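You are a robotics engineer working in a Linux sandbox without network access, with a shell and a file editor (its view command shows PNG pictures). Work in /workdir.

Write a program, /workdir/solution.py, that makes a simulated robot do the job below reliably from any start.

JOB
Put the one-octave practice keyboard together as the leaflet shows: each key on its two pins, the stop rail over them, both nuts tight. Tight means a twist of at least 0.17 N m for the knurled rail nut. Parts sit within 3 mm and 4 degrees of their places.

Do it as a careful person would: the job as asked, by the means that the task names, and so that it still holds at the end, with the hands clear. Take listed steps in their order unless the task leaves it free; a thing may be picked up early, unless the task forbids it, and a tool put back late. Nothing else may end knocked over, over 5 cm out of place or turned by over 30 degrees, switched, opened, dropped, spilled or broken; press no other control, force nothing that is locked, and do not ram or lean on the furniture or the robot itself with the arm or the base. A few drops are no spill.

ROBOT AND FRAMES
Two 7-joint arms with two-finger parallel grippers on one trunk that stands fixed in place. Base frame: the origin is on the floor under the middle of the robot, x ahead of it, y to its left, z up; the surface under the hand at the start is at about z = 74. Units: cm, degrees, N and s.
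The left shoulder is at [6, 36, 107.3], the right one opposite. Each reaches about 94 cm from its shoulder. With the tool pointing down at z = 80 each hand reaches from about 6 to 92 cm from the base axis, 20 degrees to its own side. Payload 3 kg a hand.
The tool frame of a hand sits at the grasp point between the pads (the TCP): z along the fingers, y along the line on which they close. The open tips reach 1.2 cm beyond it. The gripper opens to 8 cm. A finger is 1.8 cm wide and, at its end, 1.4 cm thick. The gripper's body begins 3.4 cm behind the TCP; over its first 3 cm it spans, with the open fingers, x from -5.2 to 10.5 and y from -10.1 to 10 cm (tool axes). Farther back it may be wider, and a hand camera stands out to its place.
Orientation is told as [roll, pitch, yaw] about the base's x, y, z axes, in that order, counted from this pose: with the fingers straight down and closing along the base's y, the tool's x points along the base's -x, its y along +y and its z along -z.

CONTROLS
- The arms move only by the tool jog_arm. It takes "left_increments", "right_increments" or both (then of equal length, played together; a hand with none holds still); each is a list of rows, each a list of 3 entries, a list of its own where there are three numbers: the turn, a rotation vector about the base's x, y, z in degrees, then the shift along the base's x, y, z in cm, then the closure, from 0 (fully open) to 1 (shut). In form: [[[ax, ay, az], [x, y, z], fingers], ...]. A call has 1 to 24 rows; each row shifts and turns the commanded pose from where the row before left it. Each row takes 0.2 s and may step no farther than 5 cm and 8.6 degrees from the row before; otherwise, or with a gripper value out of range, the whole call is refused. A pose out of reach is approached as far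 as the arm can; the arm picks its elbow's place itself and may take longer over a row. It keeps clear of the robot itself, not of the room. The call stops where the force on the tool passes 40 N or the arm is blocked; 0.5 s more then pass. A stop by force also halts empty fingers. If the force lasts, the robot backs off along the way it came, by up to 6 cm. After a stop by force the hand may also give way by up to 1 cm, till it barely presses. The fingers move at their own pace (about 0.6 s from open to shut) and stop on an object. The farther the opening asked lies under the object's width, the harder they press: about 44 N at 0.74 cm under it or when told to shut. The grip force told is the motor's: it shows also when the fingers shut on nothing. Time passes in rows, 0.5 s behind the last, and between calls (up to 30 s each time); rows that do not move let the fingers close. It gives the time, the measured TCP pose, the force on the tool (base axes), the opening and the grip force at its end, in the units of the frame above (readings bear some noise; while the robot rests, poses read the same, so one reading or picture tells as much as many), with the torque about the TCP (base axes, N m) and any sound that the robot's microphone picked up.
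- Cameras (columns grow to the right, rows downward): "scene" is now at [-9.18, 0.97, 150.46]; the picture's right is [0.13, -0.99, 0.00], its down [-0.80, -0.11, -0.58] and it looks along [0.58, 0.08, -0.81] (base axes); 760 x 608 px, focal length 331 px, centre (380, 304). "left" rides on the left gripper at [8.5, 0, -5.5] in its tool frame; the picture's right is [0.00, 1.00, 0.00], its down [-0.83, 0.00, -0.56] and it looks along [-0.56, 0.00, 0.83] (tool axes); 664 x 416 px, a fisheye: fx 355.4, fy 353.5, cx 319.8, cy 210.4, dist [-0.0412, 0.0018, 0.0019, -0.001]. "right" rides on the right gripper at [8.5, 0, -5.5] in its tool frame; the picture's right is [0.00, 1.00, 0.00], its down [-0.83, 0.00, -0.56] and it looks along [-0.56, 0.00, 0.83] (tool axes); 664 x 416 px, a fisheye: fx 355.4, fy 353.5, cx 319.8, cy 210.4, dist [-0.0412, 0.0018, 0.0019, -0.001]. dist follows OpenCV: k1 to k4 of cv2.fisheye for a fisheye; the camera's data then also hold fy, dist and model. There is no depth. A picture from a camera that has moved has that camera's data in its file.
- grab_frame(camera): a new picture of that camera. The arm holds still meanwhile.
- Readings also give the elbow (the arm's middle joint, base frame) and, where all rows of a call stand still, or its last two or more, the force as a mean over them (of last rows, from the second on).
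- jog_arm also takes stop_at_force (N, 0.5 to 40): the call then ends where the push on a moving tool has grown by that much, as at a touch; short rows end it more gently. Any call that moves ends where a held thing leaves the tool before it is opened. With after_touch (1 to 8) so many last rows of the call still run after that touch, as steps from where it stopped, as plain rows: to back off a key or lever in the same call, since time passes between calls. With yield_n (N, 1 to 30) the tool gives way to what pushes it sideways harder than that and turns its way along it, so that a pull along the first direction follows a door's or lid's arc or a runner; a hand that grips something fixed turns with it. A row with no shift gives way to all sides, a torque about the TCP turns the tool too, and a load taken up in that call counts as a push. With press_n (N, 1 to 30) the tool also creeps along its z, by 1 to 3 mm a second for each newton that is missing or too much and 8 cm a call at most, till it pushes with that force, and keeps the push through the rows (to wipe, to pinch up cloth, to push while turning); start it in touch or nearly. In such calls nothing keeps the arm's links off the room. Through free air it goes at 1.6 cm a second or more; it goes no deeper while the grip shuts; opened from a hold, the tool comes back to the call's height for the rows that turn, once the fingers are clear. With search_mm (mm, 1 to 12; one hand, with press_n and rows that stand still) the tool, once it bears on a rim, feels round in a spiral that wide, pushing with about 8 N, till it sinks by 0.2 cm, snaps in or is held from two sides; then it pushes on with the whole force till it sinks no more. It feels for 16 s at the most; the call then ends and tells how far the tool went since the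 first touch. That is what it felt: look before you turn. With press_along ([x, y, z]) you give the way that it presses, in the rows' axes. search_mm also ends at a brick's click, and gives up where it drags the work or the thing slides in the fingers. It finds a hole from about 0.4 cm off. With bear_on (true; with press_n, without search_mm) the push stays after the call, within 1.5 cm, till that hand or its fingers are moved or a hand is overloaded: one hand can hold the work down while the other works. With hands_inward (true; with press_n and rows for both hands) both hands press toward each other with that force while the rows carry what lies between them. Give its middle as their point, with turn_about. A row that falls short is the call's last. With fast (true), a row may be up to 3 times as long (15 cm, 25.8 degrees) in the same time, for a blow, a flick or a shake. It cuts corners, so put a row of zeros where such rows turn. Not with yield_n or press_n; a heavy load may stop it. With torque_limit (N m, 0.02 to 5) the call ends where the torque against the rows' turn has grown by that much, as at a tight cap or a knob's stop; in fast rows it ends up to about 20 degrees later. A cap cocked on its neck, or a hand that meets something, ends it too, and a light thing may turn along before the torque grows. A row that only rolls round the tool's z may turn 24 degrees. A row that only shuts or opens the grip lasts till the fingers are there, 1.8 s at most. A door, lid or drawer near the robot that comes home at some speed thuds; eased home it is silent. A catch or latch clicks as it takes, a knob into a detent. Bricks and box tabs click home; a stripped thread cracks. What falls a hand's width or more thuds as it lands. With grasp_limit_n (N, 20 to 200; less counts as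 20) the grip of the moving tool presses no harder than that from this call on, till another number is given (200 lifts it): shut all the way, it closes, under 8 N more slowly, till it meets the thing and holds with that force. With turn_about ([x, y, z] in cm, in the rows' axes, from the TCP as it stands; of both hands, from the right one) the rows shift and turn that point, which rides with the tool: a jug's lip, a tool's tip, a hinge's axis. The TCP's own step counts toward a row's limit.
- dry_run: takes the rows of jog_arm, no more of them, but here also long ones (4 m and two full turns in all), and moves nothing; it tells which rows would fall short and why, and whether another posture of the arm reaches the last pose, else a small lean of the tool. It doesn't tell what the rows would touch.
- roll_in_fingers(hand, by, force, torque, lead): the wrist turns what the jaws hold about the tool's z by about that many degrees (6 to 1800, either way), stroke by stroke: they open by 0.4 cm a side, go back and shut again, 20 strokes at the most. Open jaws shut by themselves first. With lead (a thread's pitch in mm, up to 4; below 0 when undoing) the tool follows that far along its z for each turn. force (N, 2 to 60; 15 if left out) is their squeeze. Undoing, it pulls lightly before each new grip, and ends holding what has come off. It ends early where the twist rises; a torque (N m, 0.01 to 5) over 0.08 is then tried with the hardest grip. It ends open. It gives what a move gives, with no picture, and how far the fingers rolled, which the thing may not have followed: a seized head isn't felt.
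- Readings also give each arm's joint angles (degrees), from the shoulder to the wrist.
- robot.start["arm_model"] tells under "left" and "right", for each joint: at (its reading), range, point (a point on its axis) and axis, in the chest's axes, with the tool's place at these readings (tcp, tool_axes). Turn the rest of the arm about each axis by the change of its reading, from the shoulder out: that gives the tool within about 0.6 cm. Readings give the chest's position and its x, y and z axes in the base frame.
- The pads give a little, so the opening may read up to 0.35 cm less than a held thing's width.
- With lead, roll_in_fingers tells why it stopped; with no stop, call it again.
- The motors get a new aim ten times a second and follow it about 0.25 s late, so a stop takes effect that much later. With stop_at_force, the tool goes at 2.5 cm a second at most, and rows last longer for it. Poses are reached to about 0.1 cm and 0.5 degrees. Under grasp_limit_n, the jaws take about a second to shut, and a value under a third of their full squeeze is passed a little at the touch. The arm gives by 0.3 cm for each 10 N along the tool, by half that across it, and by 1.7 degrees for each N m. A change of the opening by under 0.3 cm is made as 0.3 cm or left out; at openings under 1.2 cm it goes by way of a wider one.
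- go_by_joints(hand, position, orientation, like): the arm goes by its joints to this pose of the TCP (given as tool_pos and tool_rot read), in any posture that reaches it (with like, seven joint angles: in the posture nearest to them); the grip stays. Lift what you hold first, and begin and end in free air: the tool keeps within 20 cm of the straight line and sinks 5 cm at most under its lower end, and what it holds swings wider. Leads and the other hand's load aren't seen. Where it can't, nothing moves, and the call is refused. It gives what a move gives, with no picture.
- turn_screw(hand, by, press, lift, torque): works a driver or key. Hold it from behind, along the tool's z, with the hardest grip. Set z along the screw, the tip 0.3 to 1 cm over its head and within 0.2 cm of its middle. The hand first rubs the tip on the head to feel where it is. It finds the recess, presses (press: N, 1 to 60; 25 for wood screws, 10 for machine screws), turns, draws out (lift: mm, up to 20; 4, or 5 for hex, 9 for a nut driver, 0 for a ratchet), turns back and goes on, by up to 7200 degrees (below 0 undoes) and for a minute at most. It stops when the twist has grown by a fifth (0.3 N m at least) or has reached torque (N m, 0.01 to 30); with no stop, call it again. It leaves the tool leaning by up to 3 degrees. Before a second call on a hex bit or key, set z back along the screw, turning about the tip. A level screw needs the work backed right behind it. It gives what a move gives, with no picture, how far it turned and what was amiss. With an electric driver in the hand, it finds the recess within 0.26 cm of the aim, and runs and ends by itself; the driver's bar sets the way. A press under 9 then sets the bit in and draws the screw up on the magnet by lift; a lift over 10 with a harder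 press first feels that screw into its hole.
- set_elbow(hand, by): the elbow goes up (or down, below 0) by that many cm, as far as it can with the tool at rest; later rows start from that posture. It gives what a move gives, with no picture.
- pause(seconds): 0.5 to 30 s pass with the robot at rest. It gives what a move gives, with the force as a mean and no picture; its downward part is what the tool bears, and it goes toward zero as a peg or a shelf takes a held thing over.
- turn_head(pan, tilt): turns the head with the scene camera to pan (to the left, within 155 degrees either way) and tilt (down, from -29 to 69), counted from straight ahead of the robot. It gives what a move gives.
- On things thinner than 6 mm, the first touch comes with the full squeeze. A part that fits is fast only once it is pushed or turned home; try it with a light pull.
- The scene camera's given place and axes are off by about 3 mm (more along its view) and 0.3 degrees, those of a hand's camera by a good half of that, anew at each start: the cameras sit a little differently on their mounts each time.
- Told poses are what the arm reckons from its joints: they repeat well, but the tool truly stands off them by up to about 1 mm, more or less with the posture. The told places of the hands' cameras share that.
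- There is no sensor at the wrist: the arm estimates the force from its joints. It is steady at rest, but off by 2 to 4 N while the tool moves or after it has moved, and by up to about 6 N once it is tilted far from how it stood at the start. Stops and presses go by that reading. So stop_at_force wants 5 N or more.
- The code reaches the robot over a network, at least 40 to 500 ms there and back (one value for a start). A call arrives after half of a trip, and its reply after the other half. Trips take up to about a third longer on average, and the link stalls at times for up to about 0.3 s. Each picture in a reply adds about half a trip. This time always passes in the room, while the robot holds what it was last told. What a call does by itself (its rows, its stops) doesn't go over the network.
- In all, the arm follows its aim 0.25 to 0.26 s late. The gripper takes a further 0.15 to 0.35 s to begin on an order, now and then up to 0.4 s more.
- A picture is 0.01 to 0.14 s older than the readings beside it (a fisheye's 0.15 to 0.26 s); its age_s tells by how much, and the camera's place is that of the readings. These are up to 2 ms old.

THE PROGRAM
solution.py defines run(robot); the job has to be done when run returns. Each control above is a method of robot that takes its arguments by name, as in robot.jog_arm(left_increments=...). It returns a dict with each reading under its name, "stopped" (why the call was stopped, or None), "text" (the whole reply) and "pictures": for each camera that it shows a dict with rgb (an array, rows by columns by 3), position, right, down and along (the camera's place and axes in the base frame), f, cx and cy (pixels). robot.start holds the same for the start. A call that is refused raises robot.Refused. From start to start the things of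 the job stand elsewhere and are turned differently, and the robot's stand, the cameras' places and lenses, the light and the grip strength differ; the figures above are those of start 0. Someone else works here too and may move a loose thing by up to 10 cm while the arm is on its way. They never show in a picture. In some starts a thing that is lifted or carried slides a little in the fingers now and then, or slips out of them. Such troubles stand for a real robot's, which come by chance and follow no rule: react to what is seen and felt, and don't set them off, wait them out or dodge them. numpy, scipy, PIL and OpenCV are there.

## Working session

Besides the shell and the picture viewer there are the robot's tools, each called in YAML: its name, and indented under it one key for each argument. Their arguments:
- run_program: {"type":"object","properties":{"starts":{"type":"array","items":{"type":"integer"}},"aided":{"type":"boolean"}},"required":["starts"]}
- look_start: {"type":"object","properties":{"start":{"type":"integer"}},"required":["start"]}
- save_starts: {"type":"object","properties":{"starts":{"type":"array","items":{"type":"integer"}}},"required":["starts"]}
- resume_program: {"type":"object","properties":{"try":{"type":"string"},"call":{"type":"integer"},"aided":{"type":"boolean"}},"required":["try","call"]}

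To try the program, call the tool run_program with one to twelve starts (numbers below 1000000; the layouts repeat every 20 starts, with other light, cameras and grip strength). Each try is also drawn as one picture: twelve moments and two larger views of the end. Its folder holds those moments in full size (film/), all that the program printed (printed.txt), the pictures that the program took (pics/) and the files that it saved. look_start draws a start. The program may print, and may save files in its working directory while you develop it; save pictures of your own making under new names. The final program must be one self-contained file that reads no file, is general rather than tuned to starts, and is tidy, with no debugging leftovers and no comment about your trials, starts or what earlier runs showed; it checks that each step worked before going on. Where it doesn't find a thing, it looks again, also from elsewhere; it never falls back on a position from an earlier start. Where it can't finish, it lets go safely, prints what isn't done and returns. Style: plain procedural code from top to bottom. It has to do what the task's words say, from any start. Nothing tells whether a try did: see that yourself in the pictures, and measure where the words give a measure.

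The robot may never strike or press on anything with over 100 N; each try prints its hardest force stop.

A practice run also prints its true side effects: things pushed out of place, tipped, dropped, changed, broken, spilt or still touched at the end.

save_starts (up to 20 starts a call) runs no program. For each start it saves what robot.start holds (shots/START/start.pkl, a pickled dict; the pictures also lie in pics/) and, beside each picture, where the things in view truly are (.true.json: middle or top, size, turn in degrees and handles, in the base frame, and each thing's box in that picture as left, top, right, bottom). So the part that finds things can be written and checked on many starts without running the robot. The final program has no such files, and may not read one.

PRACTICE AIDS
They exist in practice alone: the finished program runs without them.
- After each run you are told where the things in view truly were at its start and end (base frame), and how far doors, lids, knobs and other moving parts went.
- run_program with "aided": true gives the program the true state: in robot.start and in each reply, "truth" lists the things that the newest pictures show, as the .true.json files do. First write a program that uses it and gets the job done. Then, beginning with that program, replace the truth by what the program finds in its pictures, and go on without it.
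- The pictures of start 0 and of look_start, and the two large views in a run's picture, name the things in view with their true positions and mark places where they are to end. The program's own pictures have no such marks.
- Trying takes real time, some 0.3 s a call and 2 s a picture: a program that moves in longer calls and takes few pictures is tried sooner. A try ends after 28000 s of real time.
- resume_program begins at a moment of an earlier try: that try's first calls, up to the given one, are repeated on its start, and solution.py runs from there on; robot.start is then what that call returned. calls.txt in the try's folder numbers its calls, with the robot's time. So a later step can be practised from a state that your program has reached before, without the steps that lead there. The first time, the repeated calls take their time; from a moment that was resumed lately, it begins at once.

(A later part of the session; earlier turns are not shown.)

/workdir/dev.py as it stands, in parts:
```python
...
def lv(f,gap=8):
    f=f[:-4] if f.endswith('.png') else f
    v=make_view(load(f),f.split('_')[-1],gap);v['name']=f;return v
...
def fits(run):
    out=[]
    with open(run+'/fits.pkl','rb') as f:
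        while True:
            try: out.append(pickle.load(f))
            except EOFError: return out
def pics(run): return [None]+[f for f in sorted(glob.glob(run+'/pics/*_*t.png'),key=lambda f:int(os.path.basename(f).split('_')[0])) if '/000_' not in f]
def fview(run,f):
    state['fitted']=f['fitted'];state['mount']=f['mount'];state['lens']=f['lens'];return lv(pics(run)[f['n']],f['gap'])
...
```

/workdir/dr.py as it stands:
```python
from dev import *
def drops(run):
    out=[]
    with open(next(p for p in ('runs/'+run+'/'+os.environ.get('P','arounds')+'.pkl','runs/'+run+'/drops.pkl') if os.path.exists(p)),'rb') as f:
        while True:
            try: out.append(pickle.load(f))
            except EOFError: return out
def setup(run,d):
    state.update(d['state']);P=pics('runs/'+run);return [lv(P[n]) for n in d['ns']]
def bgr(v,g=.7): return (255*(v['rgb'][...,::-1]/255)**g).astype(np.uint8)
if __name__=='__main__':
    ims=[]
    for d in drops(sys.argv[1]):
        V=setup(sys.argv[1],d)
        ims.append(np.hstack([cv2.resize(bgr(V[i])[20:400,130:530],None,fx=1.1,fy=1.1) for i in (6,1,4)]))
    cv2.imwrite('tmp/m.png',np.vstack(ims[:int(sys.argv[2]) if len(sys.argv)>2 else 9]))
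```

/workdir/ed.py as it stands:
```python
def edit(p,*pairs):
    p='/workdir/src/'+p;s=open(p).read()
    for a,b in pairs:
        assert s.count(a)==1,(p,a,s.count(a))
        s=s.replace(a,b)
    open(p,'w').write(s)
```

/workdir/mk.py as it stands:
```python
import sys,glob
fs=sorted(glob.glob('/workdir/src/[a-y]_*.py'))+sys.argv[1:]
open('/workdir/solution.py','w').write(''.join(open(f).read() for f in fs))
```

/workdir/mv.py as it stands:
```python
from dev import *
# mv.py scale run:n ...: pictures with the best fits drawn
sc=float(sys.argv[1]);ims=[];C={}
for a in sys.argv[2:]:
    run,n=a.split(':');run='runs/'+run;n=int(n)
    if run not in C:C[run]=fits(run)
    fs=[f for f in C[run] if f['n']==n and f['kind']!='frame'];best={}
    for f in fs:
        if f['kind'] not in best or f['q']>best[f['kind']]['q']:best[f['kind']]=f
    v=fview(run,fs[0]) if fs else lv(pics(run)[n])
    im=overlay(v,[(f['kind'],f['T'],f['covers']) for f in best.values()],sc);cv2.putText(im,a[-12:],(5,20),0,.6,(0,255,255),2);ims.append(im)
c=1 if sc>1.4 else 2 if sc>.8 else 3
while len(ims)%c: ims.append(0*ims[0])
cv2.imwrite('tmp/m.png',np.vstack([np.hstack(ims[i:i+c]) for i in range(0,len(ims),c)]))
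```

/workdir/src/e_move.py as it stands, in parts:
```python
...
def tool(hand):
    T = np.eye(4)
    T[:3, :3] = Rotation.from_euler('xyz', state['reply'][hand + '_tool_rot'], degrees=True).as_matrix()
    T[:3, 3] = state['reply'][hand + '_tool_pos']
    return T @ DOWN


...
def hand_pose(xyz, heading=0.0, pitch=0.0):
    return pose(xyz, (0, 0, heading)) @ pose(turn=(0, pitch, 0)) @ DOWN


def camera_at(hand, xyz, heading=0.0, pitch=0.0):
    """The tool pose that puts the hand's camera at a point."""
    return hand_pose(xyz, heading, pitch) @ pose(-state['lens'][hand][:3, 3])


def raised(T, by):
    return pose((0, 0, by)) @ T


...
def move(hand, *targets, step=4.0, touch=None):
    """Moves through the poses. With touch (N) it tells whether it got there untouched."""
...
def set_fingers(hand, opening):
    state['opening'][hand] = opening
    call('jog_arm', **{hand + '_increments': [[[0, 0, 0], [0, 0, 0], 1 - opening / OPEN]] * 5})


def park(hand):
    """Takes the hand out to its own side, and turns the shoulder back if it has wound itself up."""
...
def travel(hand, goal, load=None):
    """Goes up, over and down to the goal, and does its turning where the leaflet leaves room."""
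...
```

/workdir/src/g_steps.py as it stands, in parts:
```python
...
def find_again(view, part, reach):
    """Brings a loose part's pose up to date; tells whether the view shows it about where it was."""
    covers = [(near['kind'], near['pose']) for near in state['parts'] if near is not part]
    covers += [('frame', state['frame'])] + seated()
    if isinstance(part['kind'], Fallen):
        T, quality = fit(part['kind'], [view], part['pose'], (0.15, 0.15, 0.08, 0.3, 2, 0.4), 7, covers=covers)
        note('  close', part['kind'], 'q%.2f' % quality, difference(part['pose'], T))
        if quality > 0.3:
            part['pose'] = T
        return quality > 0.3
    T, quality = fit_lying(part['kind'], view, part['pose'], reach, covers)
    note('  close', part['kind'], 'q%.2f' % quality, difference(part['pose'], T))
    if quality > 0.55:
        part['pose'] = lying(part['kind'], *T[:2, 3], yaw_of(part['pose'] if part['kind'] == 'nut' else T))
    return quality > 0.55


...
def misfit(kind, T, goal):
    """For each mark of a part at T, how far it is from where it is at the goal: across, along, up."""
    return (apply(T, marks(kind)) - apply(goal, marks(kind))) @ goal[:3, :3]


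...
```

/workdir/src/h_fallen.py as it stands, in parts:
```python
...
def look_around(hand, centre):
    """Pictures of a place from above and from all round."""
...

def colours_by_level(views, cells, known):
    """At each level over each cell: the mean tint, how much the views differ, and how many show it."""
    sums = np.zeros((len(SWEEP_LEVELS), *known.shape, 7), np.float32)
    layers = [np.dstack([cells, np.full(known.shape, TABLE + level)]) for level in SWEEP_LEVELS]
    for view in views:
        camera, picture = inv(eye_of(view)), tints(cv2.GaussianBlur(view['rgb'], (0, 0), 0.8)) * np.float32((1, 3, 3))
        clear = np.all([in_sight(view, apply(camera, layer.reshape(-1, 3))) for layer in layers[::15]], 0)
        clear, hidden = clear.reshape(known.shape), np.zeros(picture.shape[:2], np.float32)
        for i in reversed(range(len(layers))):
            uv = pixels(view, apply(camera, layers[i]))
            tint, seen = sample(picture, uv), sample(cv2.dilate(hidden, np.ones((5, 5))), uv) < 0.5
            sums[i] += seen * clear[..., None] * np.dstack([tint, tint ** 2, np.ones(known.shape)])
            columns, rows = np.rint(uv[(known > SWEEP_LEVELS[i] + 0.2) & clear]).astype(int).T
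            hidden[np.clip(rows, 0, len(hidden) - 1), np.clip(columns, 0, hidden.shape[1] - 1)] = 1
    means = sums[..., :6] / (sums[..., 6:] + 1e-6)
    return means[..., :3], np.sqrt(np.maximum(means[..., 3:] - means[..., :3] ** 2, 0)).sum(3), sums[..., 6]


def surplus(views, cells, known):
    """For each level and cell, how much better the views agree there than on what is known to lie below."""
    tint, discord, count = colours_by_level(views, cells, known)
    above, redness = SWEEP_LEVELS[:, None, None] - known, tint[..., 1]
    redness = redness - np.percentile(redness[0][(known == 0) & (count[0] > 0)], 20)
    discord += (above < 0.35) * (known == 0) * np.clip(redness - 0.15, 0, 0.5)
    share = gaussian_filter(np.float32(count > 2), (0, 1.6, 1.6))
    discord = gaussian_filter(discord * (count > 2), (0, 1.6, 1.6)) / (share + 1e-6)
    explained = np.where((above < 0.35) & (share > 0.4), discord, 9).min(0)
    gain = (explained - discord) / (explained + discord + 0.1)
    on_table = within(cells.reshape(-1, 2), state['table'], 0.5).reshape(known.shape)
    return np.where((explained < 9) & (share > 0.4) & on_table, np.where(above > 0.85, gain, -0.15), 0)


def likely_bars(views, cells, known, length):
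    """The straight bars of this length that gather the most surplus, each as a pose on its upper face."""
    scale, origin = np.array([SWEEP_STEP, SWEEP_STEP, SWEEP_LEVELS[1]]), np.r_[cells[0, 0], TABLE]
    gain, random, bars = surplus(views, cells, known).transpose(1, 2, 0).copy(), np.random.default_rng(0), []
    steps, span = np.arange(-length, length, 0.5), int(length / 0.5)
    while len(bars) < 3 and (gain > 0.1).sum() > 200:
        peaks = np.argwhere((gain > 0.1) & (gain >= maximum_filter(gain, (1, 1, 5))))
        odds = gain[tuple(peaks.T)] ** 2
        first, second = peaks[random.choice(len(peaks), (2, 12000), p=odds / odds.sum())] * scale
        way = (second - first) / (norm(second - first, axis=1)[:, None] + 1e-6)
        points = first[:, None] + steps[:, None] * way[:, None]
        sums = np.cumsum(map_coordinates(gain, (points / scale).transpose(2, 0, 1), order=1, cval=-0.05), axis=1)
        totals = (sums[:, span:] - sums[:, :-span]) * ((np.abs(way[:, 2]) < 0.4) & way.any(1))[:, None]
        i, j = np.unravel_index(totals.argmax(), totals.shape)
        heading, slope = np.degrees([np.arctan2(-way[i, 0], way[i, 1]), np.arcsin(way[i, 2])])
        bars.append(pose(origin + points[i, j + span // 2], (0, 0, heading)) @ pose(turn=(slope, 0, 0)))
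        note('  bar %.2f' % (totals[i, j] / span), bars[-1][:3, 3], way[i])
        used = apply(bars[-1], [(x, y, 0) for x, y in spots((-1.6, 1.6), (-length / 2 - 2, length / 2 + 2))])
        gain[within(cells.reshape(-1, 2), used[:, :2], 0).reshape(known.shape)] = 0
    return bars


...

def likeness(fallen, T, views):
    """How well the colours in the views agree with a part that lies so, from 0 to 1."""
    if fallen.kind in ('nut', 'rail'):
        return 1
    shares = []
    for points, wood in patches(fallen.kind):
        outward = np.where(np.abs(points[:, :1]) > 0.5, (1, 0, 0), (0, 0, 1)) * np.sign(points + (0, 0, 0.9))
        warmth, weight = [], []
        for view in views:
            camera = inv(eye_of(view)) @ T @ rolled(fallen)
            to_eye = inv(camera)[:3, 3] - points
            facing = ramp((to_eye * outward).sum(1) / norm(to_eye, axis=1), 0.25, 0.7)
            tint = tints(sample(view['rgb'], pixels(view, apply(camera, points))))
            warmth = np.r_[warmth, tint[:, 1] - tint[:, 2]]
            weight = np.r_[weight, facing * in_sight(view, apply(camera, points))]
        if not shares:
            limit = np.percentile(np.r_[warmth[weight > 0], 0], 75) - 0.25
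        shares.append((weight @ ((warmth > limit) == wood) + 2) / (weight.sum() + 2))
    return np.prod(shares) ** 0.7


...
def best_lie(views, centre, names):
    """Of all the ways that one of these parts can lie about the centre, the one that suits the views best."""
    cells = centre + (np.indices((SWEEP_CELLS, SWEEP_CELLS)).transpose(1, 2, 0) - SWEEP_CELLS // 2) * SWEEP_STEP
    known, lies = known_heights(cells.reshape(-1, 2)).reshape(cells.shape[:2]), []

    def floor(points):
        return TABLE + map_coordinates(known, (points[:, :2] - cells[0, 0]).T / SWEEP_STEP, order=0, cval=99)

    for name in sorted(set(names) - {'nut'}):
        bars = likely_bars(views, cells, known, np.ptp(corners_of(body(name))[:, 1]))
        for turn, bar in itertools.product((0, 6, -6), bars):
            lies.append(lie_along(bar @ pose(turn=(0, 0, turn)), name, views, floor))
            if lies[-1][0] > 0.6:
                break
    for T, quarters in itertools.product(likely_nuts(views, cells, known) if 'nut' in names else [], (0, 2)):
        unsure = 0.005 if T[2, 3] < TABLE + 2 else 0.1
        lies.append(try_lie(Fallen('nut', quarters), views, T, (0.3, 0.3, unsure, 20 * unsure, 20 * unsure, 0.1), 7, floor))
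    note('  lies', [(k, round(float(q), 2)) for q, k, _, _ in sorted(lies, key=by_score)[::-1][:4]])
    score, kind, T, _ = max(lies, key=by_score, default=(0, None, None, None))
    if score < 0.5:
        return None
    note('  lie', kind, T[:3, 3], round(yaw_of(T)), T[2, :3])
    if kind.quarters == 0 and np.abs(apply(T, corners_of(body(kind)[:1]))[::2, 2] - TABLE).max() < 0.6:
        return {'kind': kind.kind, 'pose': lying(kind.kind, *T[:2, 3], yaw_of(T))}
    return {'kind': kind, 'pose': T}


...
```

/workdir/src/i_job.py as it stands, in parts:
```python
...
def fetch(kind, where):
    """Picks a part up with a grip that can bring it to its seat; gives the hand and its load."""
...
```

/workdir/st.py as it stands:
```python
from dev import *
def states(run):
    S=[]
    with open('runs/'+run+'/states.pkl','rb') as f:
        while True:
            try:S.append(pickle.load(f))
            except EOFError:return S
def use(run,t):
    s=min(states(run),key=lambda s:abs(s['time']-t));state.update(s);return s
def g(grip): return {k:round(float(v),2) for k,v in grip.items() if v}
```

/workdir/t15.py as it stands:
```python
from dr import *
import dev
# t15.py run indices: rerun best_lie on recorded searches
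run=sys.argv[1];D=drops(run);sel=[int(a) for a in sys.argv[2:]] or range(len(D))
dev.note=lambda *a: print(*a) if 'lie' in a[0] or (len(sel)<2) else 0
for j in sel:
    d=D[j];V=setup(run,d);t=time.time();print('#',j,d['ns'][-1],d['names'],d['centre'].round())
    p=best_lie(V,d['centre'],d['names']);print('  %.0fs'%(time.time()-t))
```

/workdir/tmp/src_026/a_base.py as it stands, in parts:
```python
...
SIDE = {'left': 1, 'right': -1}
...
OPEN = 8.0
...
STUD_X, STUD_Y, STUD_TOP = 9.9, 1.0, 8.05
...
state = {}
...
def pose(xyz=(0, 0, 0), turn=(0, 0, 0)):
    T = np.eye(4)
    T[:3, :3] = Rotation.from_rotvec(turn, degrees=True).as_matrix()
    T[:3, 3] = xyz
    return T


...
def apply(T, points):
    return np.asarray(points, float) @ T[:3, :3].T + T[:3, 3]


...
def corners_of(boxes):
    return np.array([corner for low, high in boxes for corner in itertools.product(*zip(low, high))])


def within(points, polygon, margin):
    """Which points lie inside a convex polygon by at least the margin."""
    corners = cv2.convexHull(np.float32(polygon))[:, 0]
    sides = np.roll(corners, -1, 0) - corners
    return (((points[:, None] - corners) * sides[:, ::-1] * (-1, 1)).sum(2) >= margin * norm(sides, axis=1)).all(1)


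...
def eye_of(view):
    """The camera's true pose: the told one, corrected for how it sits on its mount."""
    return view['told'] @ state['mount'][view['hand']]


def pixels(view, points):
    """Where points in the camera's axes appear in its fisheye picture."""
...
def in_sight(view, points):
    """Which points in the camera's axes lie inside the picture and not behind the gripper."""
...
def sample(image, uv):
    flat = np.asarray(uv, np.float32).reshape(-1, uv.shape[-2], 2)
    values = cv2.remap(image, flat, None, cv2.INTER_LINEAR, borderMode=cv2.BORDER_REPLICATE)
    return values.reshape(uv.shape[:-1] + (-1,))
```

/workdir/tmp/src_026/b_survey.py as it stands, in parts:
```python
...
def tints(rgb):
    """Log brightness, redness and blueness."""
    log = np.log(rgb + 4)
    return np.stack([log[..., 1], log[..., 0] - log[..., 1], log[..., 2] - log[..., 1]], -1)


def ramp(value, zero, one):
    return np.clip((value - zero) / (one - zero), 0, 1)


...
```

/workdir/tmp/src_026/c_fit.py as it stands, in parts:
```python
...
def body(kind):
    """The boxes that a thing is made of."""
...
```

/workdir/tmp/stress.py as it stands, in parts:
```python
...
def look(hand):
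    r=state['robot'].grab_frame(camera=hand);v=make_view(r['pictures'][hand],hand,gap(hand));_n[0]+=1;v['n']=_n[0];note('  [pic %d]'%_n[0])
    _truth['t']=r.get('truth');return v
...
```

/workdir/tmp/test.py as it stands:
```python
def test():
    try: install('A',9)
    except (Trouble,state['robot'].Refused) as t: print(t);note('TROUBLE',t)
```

View /workdir/tmp/m.png

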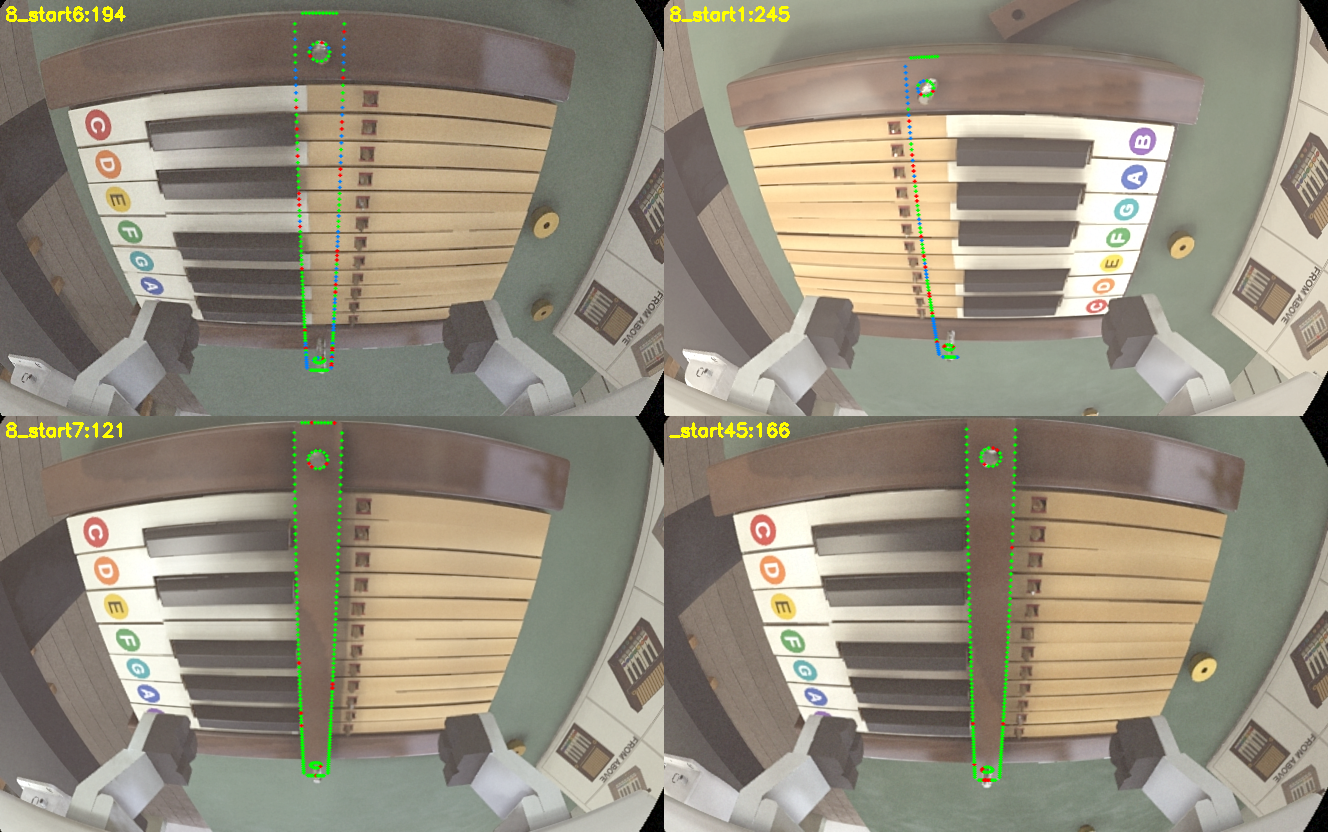

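```bash
cd /workdir && python - <<'E'
from st import *
for s in states('026_start35'): print(len(s['fitted']),round(s['time'],1),end='; ')
E
cat > tmp/t_rail3.py <<'E'
_rec=open('drops.pkl','wb')
def record(hand,centre):
    views=look_around(hand,centre)
    _pk.dump(dict(names=['rail'],centre=np.array(centre),ns=[v['n'] for v in views],state={k:v for k,v in state.items() if k not in ('robot','reply')}),_rec);_rec.flush()
    return views
def test():
    hand,load=fetch('rail',0)
    other='left' if hand=='right' else 'right'
    level=pose((52,32*SIDE[hand],88),(0,0,-load['grip']['spin']))@inv(load['held'])
    travel(hand,level,load)
    c=(tool(hand)@load['held'])[:3,3]
    for a in (-45,-90):
        move(hand,pose(c,(a*SIDE[hand],0,0))@inv(pose(c))@level)
    state['opening'][other]=OPEN
    travel(other,camera_at(other,(c[0],c[1]-24*SIDE[hand],c[2]+14),0,30))
    move(other,pose(tool(other)[:3,3],(45*SIDE[hand],0,0))@inv(pose(tool(other)[:3,3]))@tool(other))
    look(other)
    set_fingers(hand,4);state['load']=None
    move(other,hand_pose(tool(other)[:3,3]));park(other)
    move(hand,raised(tool(hand),10));move(hand,hand_pose(tool(hand)[:3,3]))
    record(hand,c[:2])
E
echo; python mkres.py 026_start35 400 >/dev/null; grep -n "^rail" runs/026_start35/log.txt
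```

```text
0 0.0; 0 28.2; 1 98.1; 2 159.7; 3 205.7; 4 243.9; 5 283.9; 6 325.0; 7 381.2; 8 419.5; 9 460.2; 10 501.7; 11 540.4; 12 577.2; 13 621.5; 14 844.1; 
460:rail 0 left {'along': -4.0, 'spin': 90.0, 'pitch': 8.0, 'depth': 0.95, 'opening': 2.78, 'cost': 3.0} False 577.2
```

```bash
cd /workdir && python mkres.py 026_start35 577.2 tmp/t_rail3.py
```

```text
call ['352', '577.2', 's', 'jog_arm']
```

resume_program:
  try: "026_start35"
  call: 352

```text
start 35: the program ran to its end; ended at 648 s after 38 calls; force stops 0; side effects: none; picture: runs/029_start35/film.png
truly, at the start (base frame, cm): keyboard frame middle [50.9, -1.1, 78.0], turned -93.0 degrees; yellow-dotted white key middle [48.4, 19.6, 74.9], turned -89.0 degrees; black key middle [56.9, 15.2, 75.4], turned -94.0 degrees; blue-dotted white key middle [49.8, 28.8, 74.9], turned -87.0 degrees; red-dotted white key middle [48.8, 35.1, 74.9], turned -95.0 degrees; black key middle [52.2, 40.2, 75.4], turned -93.0 degrees; green-dotted white key middle [58.2, 50.5, 74.9], turned 65.0 degrees; black key middle [75.8, -33.1, 75.4], turned -31.0 degrees; purple-dotted white key middle [54.9, -18.0, 74.9], turned -98.0 degrees; black key middle [51.5, -24.3, 75.4], turned -91.0 degrees; orange-dotted white key middle [52.6, -30.2, 74.9], turned 93.0 degrees; black key middle [47.1, -36.4, 75.4], turned -99.0 degrees; teal-dotted white key middle [46.1, -50.3, 74.9], turned -50.0 degrees; key stop rail middle [82.3, 35.0, 74.7], turned 41.0 degrees; knurled rail nut middle [64.5, -47.5, 74.7], turned -78.0 degrees; knurled rail nut middle [73.1, -10.0, 74.7], turned -155.0 degrees
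truly, at the end (base frame, cm): keyboard frame middle [50.9, -1.1, 78.0], turned -93.0 degrees; yellow-dotted white key middle [51.3, 1.3, 78.2], turned -93.0 degrees; black key middle [53.7, -7.4, 78.7], turned -93.0 degrees; blue-dotted white key middle [51.1, -5.8, 78.2], turned -93.0 degrees; red-dotted white key middle [51.7, 6.0, 78.2], turned -93.0 degrees; black key middle [54.2, 4.9, 78.7], turned -93.0 degrees; green-dotted white key middle [51.3, -1.0, 78.2], turned -92.0 degrees; black key middle [53.9, -1.8, 78.7], turned -93.0 degrees; purple-dotted white key middle [51.0, -8.1, 78.2], turned -93.0 degrees; black key middle [53.8, -4.6, 78.7], turned -93.0 degrees; orange-dotted white key middle [51.5, 3.6, 78.2], turned -93.0 degrees; black key middle [54.1, 2.2, 78.7], turned -93.0 degrees; teal-dotted white key middle [51.1, -3.4, 78.2], turned -93.0 degrees; key stop rail middle [41.0, 27.9, 74.7], turned 165.0 degrees; knurled rail nut middle [64.5, -47.5, 74.7], turned -78.0 degrees; knurled rail nut middle [73.1, -10.0, 74.7], turned -155.0 degrees
```

```bash
cd /workdir && tail -15 runs/029_start35/log.txt | cut -c1-150; python - <<'E'
from dr import *
P=pics('runs/029_start35');print(len(P))
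V=[lv(P[i]) for i in (len(P)-8,len(P)-1)]
cv2.imwrite('tmp/m.png',np.hstack([bgr(v) for v in V]))
E
```

```text
    lean 2 right [51.5, 30.2, -12.1, 98.1, 8.1, 52.4, 36.3] 41 [56.57  8.01 92.95]
    lean -1 left [-1.8, -13.9, 7.0, 148.8, 2.1, 44.7, 3.4] 5 [48.23 32.27 98.01]
  [pic 5]
    lean 1 left [-0.9, 41.1, 5.7, 73.0, -1.2, 100.4, 4.8] 3 [66.88 32.02 95.66]
  [pic 6]
    lean 1 left [-7.1, 29.6, 2.8, 91.8, -3.6, 92.6, -3.4] -5 [61.34 41.51 95.72]
  [pic 7]
    lean 0 left [-8.4, 7.2, 2.6, 123.2, -2.6, 73.8, -4.3] -6 [51.97 41.45 96.53]
  [pic 8]
    lean -0 left [-2.8, -5.0, 7.8, 137.5, 2.3, 64.9, 3.5] 5 [47.32 31.97 97.19]
  [pic 9]
    lean 1 left [2.3, 10.0, 12.4, 120.0, 4.2, 74.3, 12.9] 14 [51.95 22.39 96.42]
  [pic 10]
    lean 2 left [2.7, 32.0, 10.8, 88.7, 1.7, 92.7, 13.1] 11 [61.44 22.48 95.71]
  [pic 11]
12
```

View /workdir/tmp/m.png

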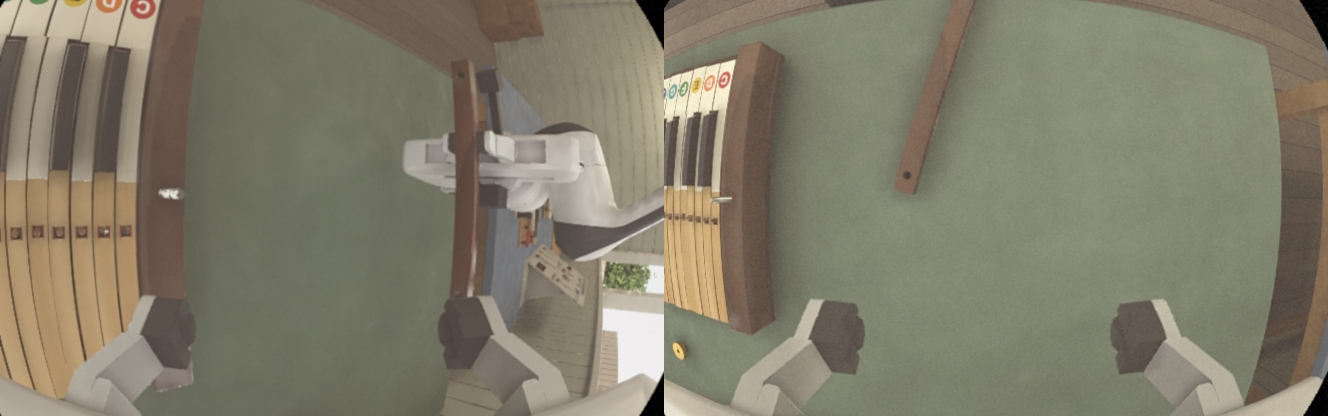

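```bash
cd /workdir && python - <<'E'
from dr import *
P=pics('runs/029_start35')
V=[lv(P[i]) for i in (4,5,8)]
a=cv2.resize(bgr(V[0])[40:340,400:540],None,fx=2.6,fy=2.6,interpolation=cv2.INTER_CUBIC)
b=cv2.resize(bgr(V[2])[0:300,150:450],None,fx=2.6,fy=2.6,interpolation=cv2.INTER_CUBIC)
cv2.imwrite('tmp/m.png',np.hstack([a,b]))
E
grep -i -A12 "rail" shots/0/pics/*scene.true.json | head -60 | tr -d ' \n' | cut -c1-900
```

```text
{"time_s":0.0,"things":[{"name":"keyboardframe","centre":[45.4,0.9,78.0],"size":[22.8,28.2,8.1],"yaw":-89.0,"tilt":0,"foot_top_z":[74.0,82.1],"box":[359,256,451,357]},{"name":"yellow-dottedwhitekey","centre":[44.4,17.6,74.9],"size":[2.2,26.0,1.8],"yaw":-85.0,"tilt":0,"foot_top_z":[74.0,75.8],"box":[338,266,356,345]},{"name":"blackkey","centre":[55.1,23.3,75.4],"size":[1.2,20.8,2.9],"yaw":-84.0,"tilt":0,"foot_top_z":[74.0,76.9],"box":[330,246,342,302]},{"name":"blue-dottedwhitekey","centre":[45.2,28.9,74.9],"size":[2.2,26.0,1.8],"yaw":-89.0,"tilt":0,"foot_top_z":[74.0,75.8],"box":[293,261,323,337]},{"name":"red-dottedwhitekey","centre":[43.1,35.7,74.9],"size":[2.2,26.0,1.8],"yaw":-91.0,"tilt":0,"foot_top_z":[74.0,75.8],"box":[264,264,299,341]},{"name":"blackkey","centre":[48.2,39.9,75.4],"size":[1.2,20.8,2.9],"yaw":-90.0,"tilt":0,"foot_top_z":[74.0,76.9],"box":[261,257,289,315]},{"name":"
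```

View /workdir/tmp/m.png

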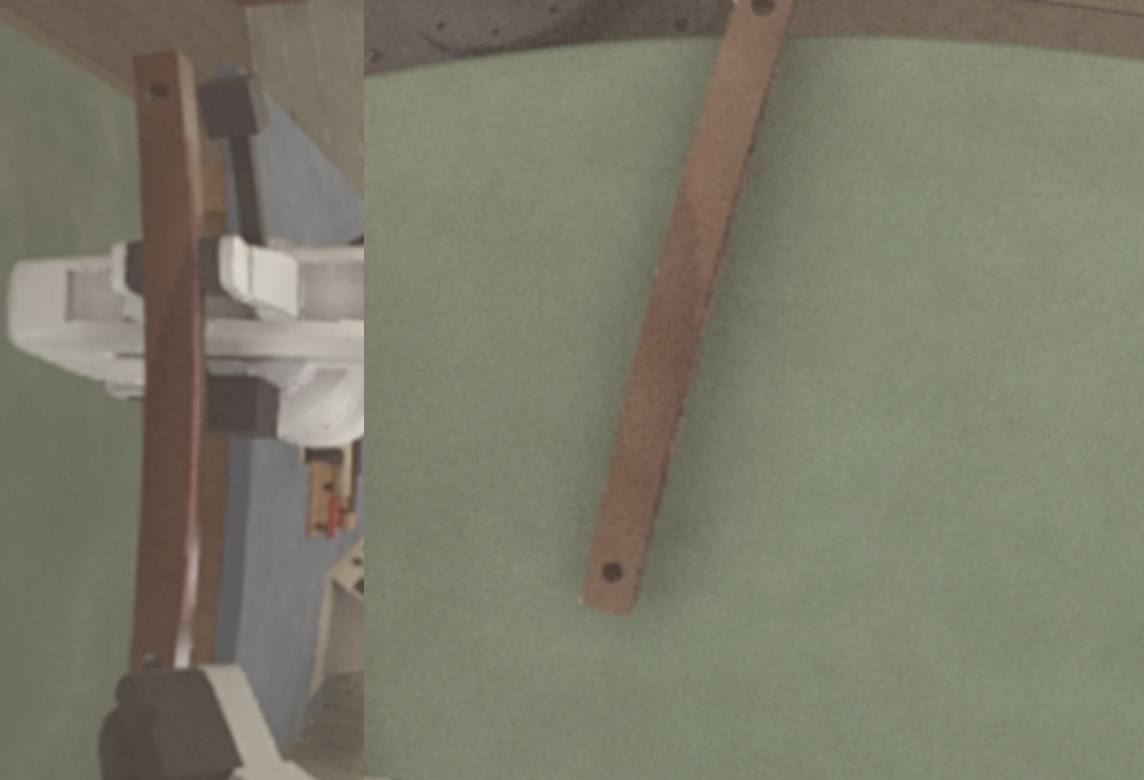

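```bash
cd /workdir && cp -r src tmp/src_028 && python - <<'E'
from ed import edit
edit('h_fallen.py',
('''def colours_by_level(views, cells, known):
    """At each level over each cell: the mean tint, how much the views differ, and how many show it."""
''','''def bare_tint(views):
    """The tint of the green table in these views."""
    tint = tints(np.vstack([view['rgb'][::4, ::4].reshape(-1, 3) for view in views]))
    tint = tint[tint[:, 0] > 3.5]
    return np.median(tint[tint[:, 1] < np.percentile(tint[:, 1], 15)], axis=0)


def brownness(tint):
    """How much tints, told relative to the table's, look like the rail's wood."""
    return ramp(tint[..., 1], 0.22, 0.28) * ramp(tint[..., 2], -0.14, -0.08)


def colours_by_level(views, cells, known):
    """At each level over each cell: the mean tint, how much the views differ, and how many show it."""
'''),
('''def surplus(views, cells, known):
    """For each level and cell, how much better the views agree there than on what is known to lie below."""
''','''def surplus(name, views, cells, known):
    """For each level and cell, how much better the views agree there than on what is known to lie below.

    The rail is also told by its colour, except near the frame's cheeks.
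    """
'''),
('''    on_table = within(cells''','''    if name == 'rail':
        local = apply(inv(state['frame']), np.dstack([cells, known]))
        apart = (np.abs(np.abs(local[..., 0]) - STUD_X) > 2.5) | (np.abs(local[..., 1]) > 15)
        gain += apart * (above < 3.5) * (brownness(tint / (1, 3, 3) - bare_tint(views)) - 0.3)
    on_table = within(cells'''),
('''def likely_bars(views, cells, known, length):
    """The straight bars of this length that gather the most surplus, each as a pose on its upper face."""
''','''def likely_bars(name, views, cells, known):
    """The straight bars of the part's length that gather the most surplus, each as a pose on its upper face."""
    length = np.ptp(corners_of(body(name))[:, 1])
'''),
("surplus(views, cells, known).transpose","surplus(name, views, cells, known).transpose"),
("likely_bars(views, cells, known, np.ptp(corners_of(body(name))[:, 1]))","likely_bars(name, views, cells, known)"),
('''def likeness(fallen, T, views):
    """How well the colours in the views agree with a part that lies so, from 0 to 1."""
    if fallen.kind in ('nut', 'rail'):
        return 1
''','''def rail_likeness(T, views):
    """The share of the rail's upper face that is brown in the views."""
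    points, shares = np.linspace((0, -9, 0), (0, 9, 0), 19), [0]
    for view in views:
        seen = apply(inv(eye_of(view)) @ T, points)
        tint = tints(sample(view['rgb'], pixels(view, seen))) - bare_tint([view])
        shares += list(brownness(tint)[in_sight(view, seen)])
    return np.mean(shares)


def likeness(fallen, T, views):
    """How well the colours in the views agree with a part that lies so, from 0 to 1."""
    if fallen.kind in ('nut', 'rail'):
        return fallen.kind == 'nut' or rail_likeness(T, views) ** 0.5
'''))
E
cat > t20.py <<'E'
from dev import *
for run in sorted(glob.glob('runs/026_*'))+sorted(glob.glob('runs/028_*')):
    F=[f for f in fits(run) if f['kind']=='rail' and f['reach']==10 and tuple(f['spread'])==(0.15, 0.2, 0.3, 1.0, 0.3, 0.6)]
    print(run[-7:],*['q%.2f/%.2f'%(f['q'],rail_likeness(f['T'],[fview(run,f)])) for f in F[:6]])
E
python t20.py; (python t15.py 028_start2 4 > tmp/o1.txt &  python t15.py 028_start3 14 > tmp/o2.txt; wait); cat tmp/o1.txt tmp/o2.txt | sed "s/Fallen(kind='rail', quarters=/(/g"
```

```text
start35 q0.89/0.95
start36
start37 q0.87/0.94
start38 q0.84/0.92
start42 q0.76/0.95
start43 q0.82/0.93
start44 q0.89/0.95
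start45 q0.70/0.94
start47 q0.85/0.95
start50 q0.89/0.93
start51 q0.79/0.94
start59 q0.89/0.92
_start0
_start1 q0.35/0.12 q0.56/0.10 q0.30/0.10 q0.65/0.08
_start2 q0.36/0.15 q0.58/0.16 q0.38/0.12 q0.49/0.18 q0.32/0.25 q0.38/0.13
_start3 q0.43/0.14 q0.53/0.15 q0.47/0.08
_start5
_start6 q0.81/0.09 q0.68/0.12 q0.70/0.14 q0.79/0.09 q0.76/0.10 q0.76/0.10
_start7 q0.82/0.95
_start8 q0.74/0.95
# 4 243 ['rail'] [53. -8.]
  bar 0.51 [54.9  -3.74 80.  ] [ 0. -1.  0.]
  bar 0.43 [53.15 -1.99 80.  ] [ 0. -1.  0.]
  bar 0.32 [38.65 -2.24 78.2 ] [ 0. -1.  0.]
   along [((0), 0.95), ((0), 0.95)]
  lies [((0), 0.95)]
  lie (0) [54.22 -7.87 80.76] 1 [0.39 0.   0.92]
  17s
# 14 356 ['rail'] [52. -6.]
  bar 0.53 [51.75 -1.58 81.2 ] [ 0. -1.  0.]
  bar 0.41 [50.   -0.58 81.2 ] [ 0. -1.  0.]
  bar 0.34 [39.99 -9.58 78.2 ] [ 0.02 -1.    0.  ]
   along [((0), 0.91), ((0), 0.91)]
  lies [((0), 0.91)]
  lie (0) [51.15 -5.88 81.51] 0 [-0.01  0.    1.  ]
  15s
```

```bash
cd /workdir && python - <<'E'
from ed import edit
edit('g_steps.py',
('''        if quality > 0.55:
            seen = misfit(kind, T, goal)''','''        if quality > 0.55 and (kind != 'rail' or rail_likeness(T, [view]) > 0.5):
            seen = misfit(kind, T, goal)'''))
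E
awk '/\[pic 20[5-9]\]/{f=1} /\[pic 217\]/{f=0} f' runs/028_start5/log.txt | grep -v "found\|line" | cut -c1-200 | head -60; python mv.py 1 028_start5:212 028_start5:213 028_start5:214 028_start5:215
```

```text
  [pic 205]
  close black q0.76 [-0.07  0.04 -0.   -0.01  0.    0.01]
  at [ 0.02  0.01  0.05 -0.3  -0.3   0.24]
  gap 1.15
  [pic 206]
  held q1.00 [ 0.02  0.08 -0.01  0.05  0.7   0.23]
    lean 2 right [23.2, 15.0, -11.5, 137.3, 5.7, 28.4, 7.3] 11 [ 55.08 -26.49  85.02]
  [pic 207]
  held q0.74 [ 0.    0.   -0.    0.01  0.06  0.01]
  frame q0.90 [ 0.05 -0.03 -0.02 -0.01  0.01 -0.02]
  [pic 208]
  held q0.83 [-0.    0.    0.    0.   -0.02  0.01]
  frame q0.92 [-0.   -0.03 -0.04 -0.02  0.01 -0.13]
  [pic 209]
  held q1.00 [-0.02 -0.    0.01 -0.03 -0.07 -0.01]
  in [-0.01  0.02 -0.02 -0.03  0.02 -0.02] [-0.1, -1.5, 0.2]
    lean 2 right [45.7, 36.0, -7.7, 98.3, 0.5, 40.7, 39.3] 40 [60.27  6.9  87.6 ]
  [pic 210]
  frame q0.95 [-0.02  0.04 -0.04  0.01  0.01  0.1 ]
  seat q0.97 [ 0.    0.07  0.01 -0.03  0.07  0.03]
F 5 left {'along': 3.5, 'spin': -90.0, 'depth': 0.95, 'opening': 2.22, 'cost': 5.0} False None 1020.5
    lean 1 right [45.2, 32.9, -4.8, 102.1, 3.6, 45.2, 38.5] 41 [55.87  7.02 87.41]
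    lean 5 left [3.2, -16.0, -31.0, 138.5, -9.7, 55.4, -21.1] -29 [ 45.98  58.   104.04]
  [pic 211]
  close F q1.00 [ 0.01  0.01  0.   -0.   -0.   -0.04]
  grip {'along': 3.5, 'spin': -90.0, 'depth': 0.95, 'opening': 2.22, 'cost': 5.0}
    lean -3 left [7.9, 11.9, -26.5, 143.7, 11.1, 26.3, -50.3] -42 [49.73 52.2  85.08]
  [pic 212]
  close F q1.00 [-0.04  0.04 -0.02  0.01  0.   -0.03]
  at [ 0.07  0.01  0.02  0.1  -0.   -0.01]
  gap 1.15
  [pic 213]
  held q1.00 [-0.01  0.05 -0.02 -0.    0.45  0.21]
    lean -3 left [8.4, 11.8, -26.9, 144.0, 12.4, 25.9, -51.4] -43 [49.63 52.12 85.02]
  [pic 214]
  held q0.05 [-0.03 -0.01 -0.01  0.    0.18  0.03]
  held q0.38 [-0.01 -0.    0.07 -0.    2.33 -0.07]
  held q0.96 [ 0.02 -0.    0.2   0.    4.02 -0.1 ]
  frame q0.28 [ 0.03  0.    0.   -0.   -0.    0.01]
  frame wide q0.38 [ 0.03  0.18 -0.   -0.   -0.   -1.24]
  [pic 215]
  held q0.25 [ 0.02 -0.    0.02 -0.02 -0.01 -0.07]
  held q0.32 [ 0.34  0.01  0.14  0.   -3.6   0.1 ]
  held q1.00 [ 0.08 -0.   -0.02  0.   -5.82  0.23]
  frame q0.38 [ 0.    0.01  0.    0.    0.   -0.07]
  frame wide q0.38 [ 0.05  0.28  0.05  0.01 -0.   -0.49]
  [pic 216]
  held q0.00 [-0.   -0.    0.    0.   -0.06 -0.04]
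  held q0.05 [-0.19  0.01  0.14  0.01 -5.05 -0.25]
  held q1.00 [ 0.15  0.   -0.05  0.   -9.13 -0.05]
  in [-0.12 -0.11  0.89 -0.03  0.08  3.13] [2.3, 1.2, 1.2]
```

View /workdir/tmp/m.png

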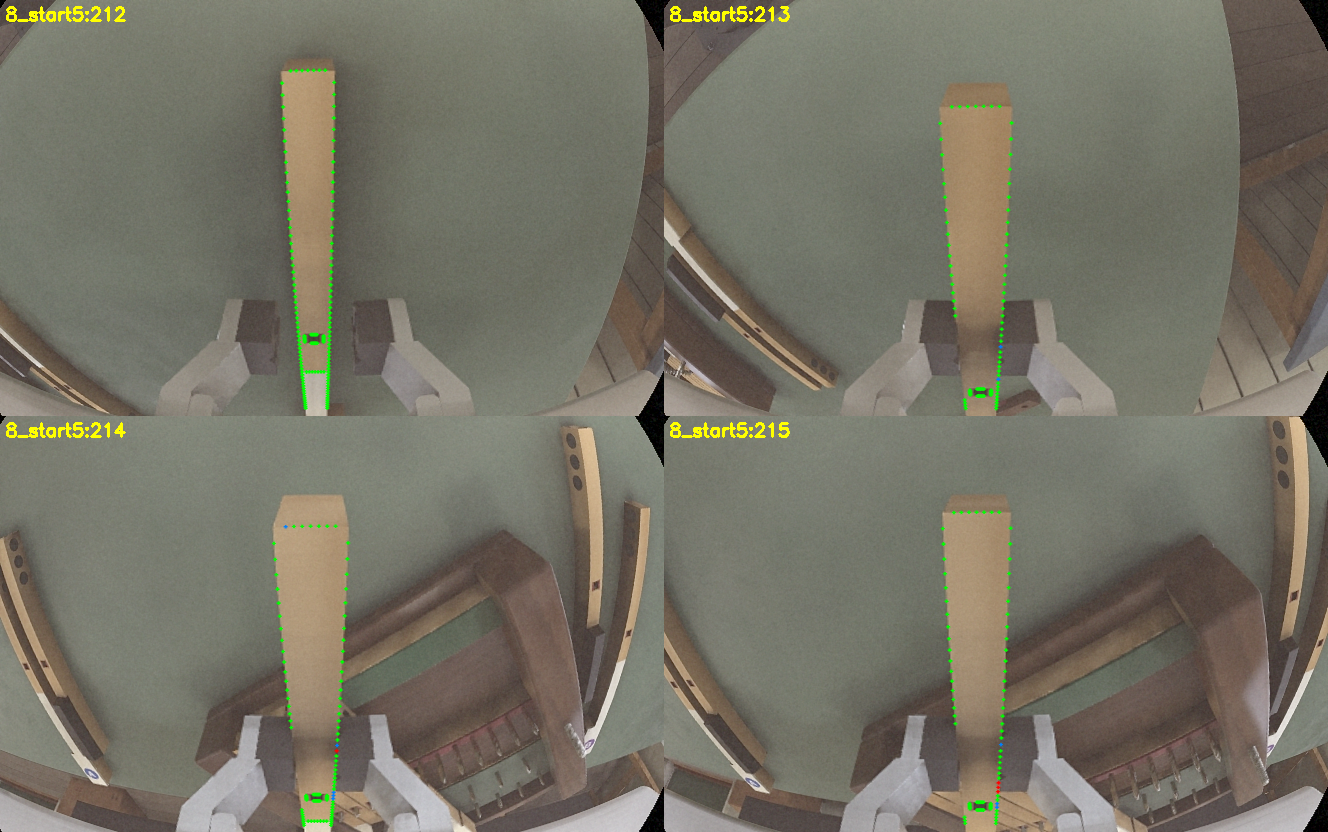

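```bash
cd /workdir && python - <<'E'
import re,glob,numpy as np
for f in sorted(glob.glob('runs/02[126]_*/log.txt')):
    out=[];prev=''
    L=open(f).read().split('\n');cur='';seen=0
    for i,l in enumerate(L):
        if re.match(r'^\S+ -?\d+ (left|right)',l): cur=l.split()[0];seen=0
        m=re.match(r'  held q(\S+) \[(.*)\]',l)
        if m and float(m[1])>.58:
            x=np.array(m[2].split(),float);seen+=1
            if seen<=2 and (abs(x[4])>1.5 or abs(x[0])>.5 or abs(x[2])>.3): out.append('%s#%d x%.1f z%.1f p%.0f'%(cur,seen,x[0],x[2],x[4]))
    if out: print(f[5:16],out)
E
grep -c "slipped out" runs/02[126]_*/log.txt | tr '\n' ' ' | sed 's/runs\///g; s/\/log.txt//g'
```

```text
022_start26 ['C#1 x0.1 z-0.1 p2', 'D#2 x0.1 z0.3 p-3']
022_start27 ['E#1 x-0.0 z-0.2 p2']
022_start31 ['F#2 x-0.0 z0.2 p3']
022_start32 ['G#2 x0.1 z0.3 p-2', 'rail#2 x-0.0 z0.0 p2']
026_start42 ['B#2 x0.1 z0.2 p-2']
026_start51 ['black#1 x0.0 z0.3 p1']
021_start0:0 021_start1:0 021_start2:0 021_start3:0 022_start24:0 022_start25:0 022_start26:0 022_start27:0 022_start28:0 022_start29:0 022_start30:0 022_start31:0 022_start32:0 022_start33:0 022_start34:0 022_start39:0 026_start35:0 026_start36:0 026_start37:0 026_start38:0 026_start42:0 026_start43:0 026_start44:0 026_start45:0 026_start47:0 026_start50:0 026_start51:0 026_start59:0 
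```

```bash
cd /workdir && python - <<'E'
import re,glob,numpy as np
for f in sorted(glob.glob('runs/02[268]_*/log.txt')):
    L=open(f).read().split('\n');Q=[]
    for i,l in enumerate(L):
        m=re.match(r'  frame q(\S+)',l)
        if m:
            q=float(m[1]);w=re.match(r'  frame wide q(\S+)',L[i+1])
            if w and float(w[1])>q-.05: q=float(w[1])
            Q.append(q)
    if Q: print(f[5:16],len(Q),np.sort(Q)[:7])
E
```

```text
022_start24 8 [0.7  0.78 0.79 0.8  0.8  0.81 0.83]
022_start25 42 [0.6  0.71 0.79 0.81 0.82 0.83 0.84]
022_start26 56 [0.78 0.83 0.83 0.84 0.84 0.85 0.85]
022_start27 45 [0.72 0.8  0.82 0.82 0.84 0.86 0.86]
022_start28 47 [0.53 0.8  0.84 0.85 0.86 0.86 0.87]
022_start29 55 [0.6  0.61 0.74 0.74 0.77 0.8  0.8 ]
022_start30 47 [0.75 0.77 0.8  0.82 0.83 0.84 0.85]
022_start31 26 [0.8  0.81 0.82 0.85 0.86 0.87 0.9 ]
022_start32 46 [0.63 0.66 0.75 0.78 0.79 0.81 0.83]
022_start33 52 [0.6  0.77 0.81 0.84 0.85 0.86 0.87]
022_start34 56 [0.62 0.75 0.75 0.78 0.78 0.81 0.83]
022_start39 5 [0.73 0.73 0.75 0.78 0.8 ]
026_start35 47 [0.74 0.77 0.8  0.83 0.83 0.85 0.87]
026_start36 44 [0.54 0.8  0.81 0.81 0.83 0.83 0.84]
026_start37 57 [0.76 0.79 0.8  0.82 0.82 0.85 0.87]
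026_start38 61 [0.77 0.78 0.79 0.8  0.81 0.81 0.81]
026_start42 47 [0.57 0.72 0.76 0.83 0.83 0.83 0.84]
026_start43 45 [0.61 0.75 0.77 0.77 0.82 0.83 0.83]
026_start44 52 [0.8  0.8  0.81 0.83 0.86 0.87 0.87]
026_start45 55 [0.53 0.58 0.63 0.67 0.68 0.69 0.7 ]
026_start47 46 [0.68 0.8  0.83 0.88 0.88 0.88 0.88]
026_start50 48 [0.77 0.78 0.8  0.82 0.83 0.84 0.86]
026_start51 53 [0.57 0.78 0.78 0.8  0.84 0.85 0.86]
026_start59 47 [0.61 0.78 0.8  0.82 0.84 0.85 0.85]
028_start0/ 28 [0.82 0.82 0.84 0.85 0.85 0.85 0.85]
028_start1/ 87 [0.55 0.78 0.81 0.82 0.83 0.83 0.84]
028_start2/ 74 [0.65 0.76 0.8  0.8  0.82 0.83 0.83]
028_start3/ 67 [0.64 0.7  0.78 0.8  0.81 0.81 0.81]
028_start5/ 59 [0.28 0.36 0.37 0.38 0.38 0.4  0.4 ]
028_start6/ 72 [0.76 0.76 0.8  0.8  0.83 0.84 0.86]
028_start7/ 51 [0.8  0.81 0.81 0.83 0.84 0.87 0.88]
028_start8/ 69 [0.59 0.8  0.81 0.82 0.82 0.83 0.86]
```

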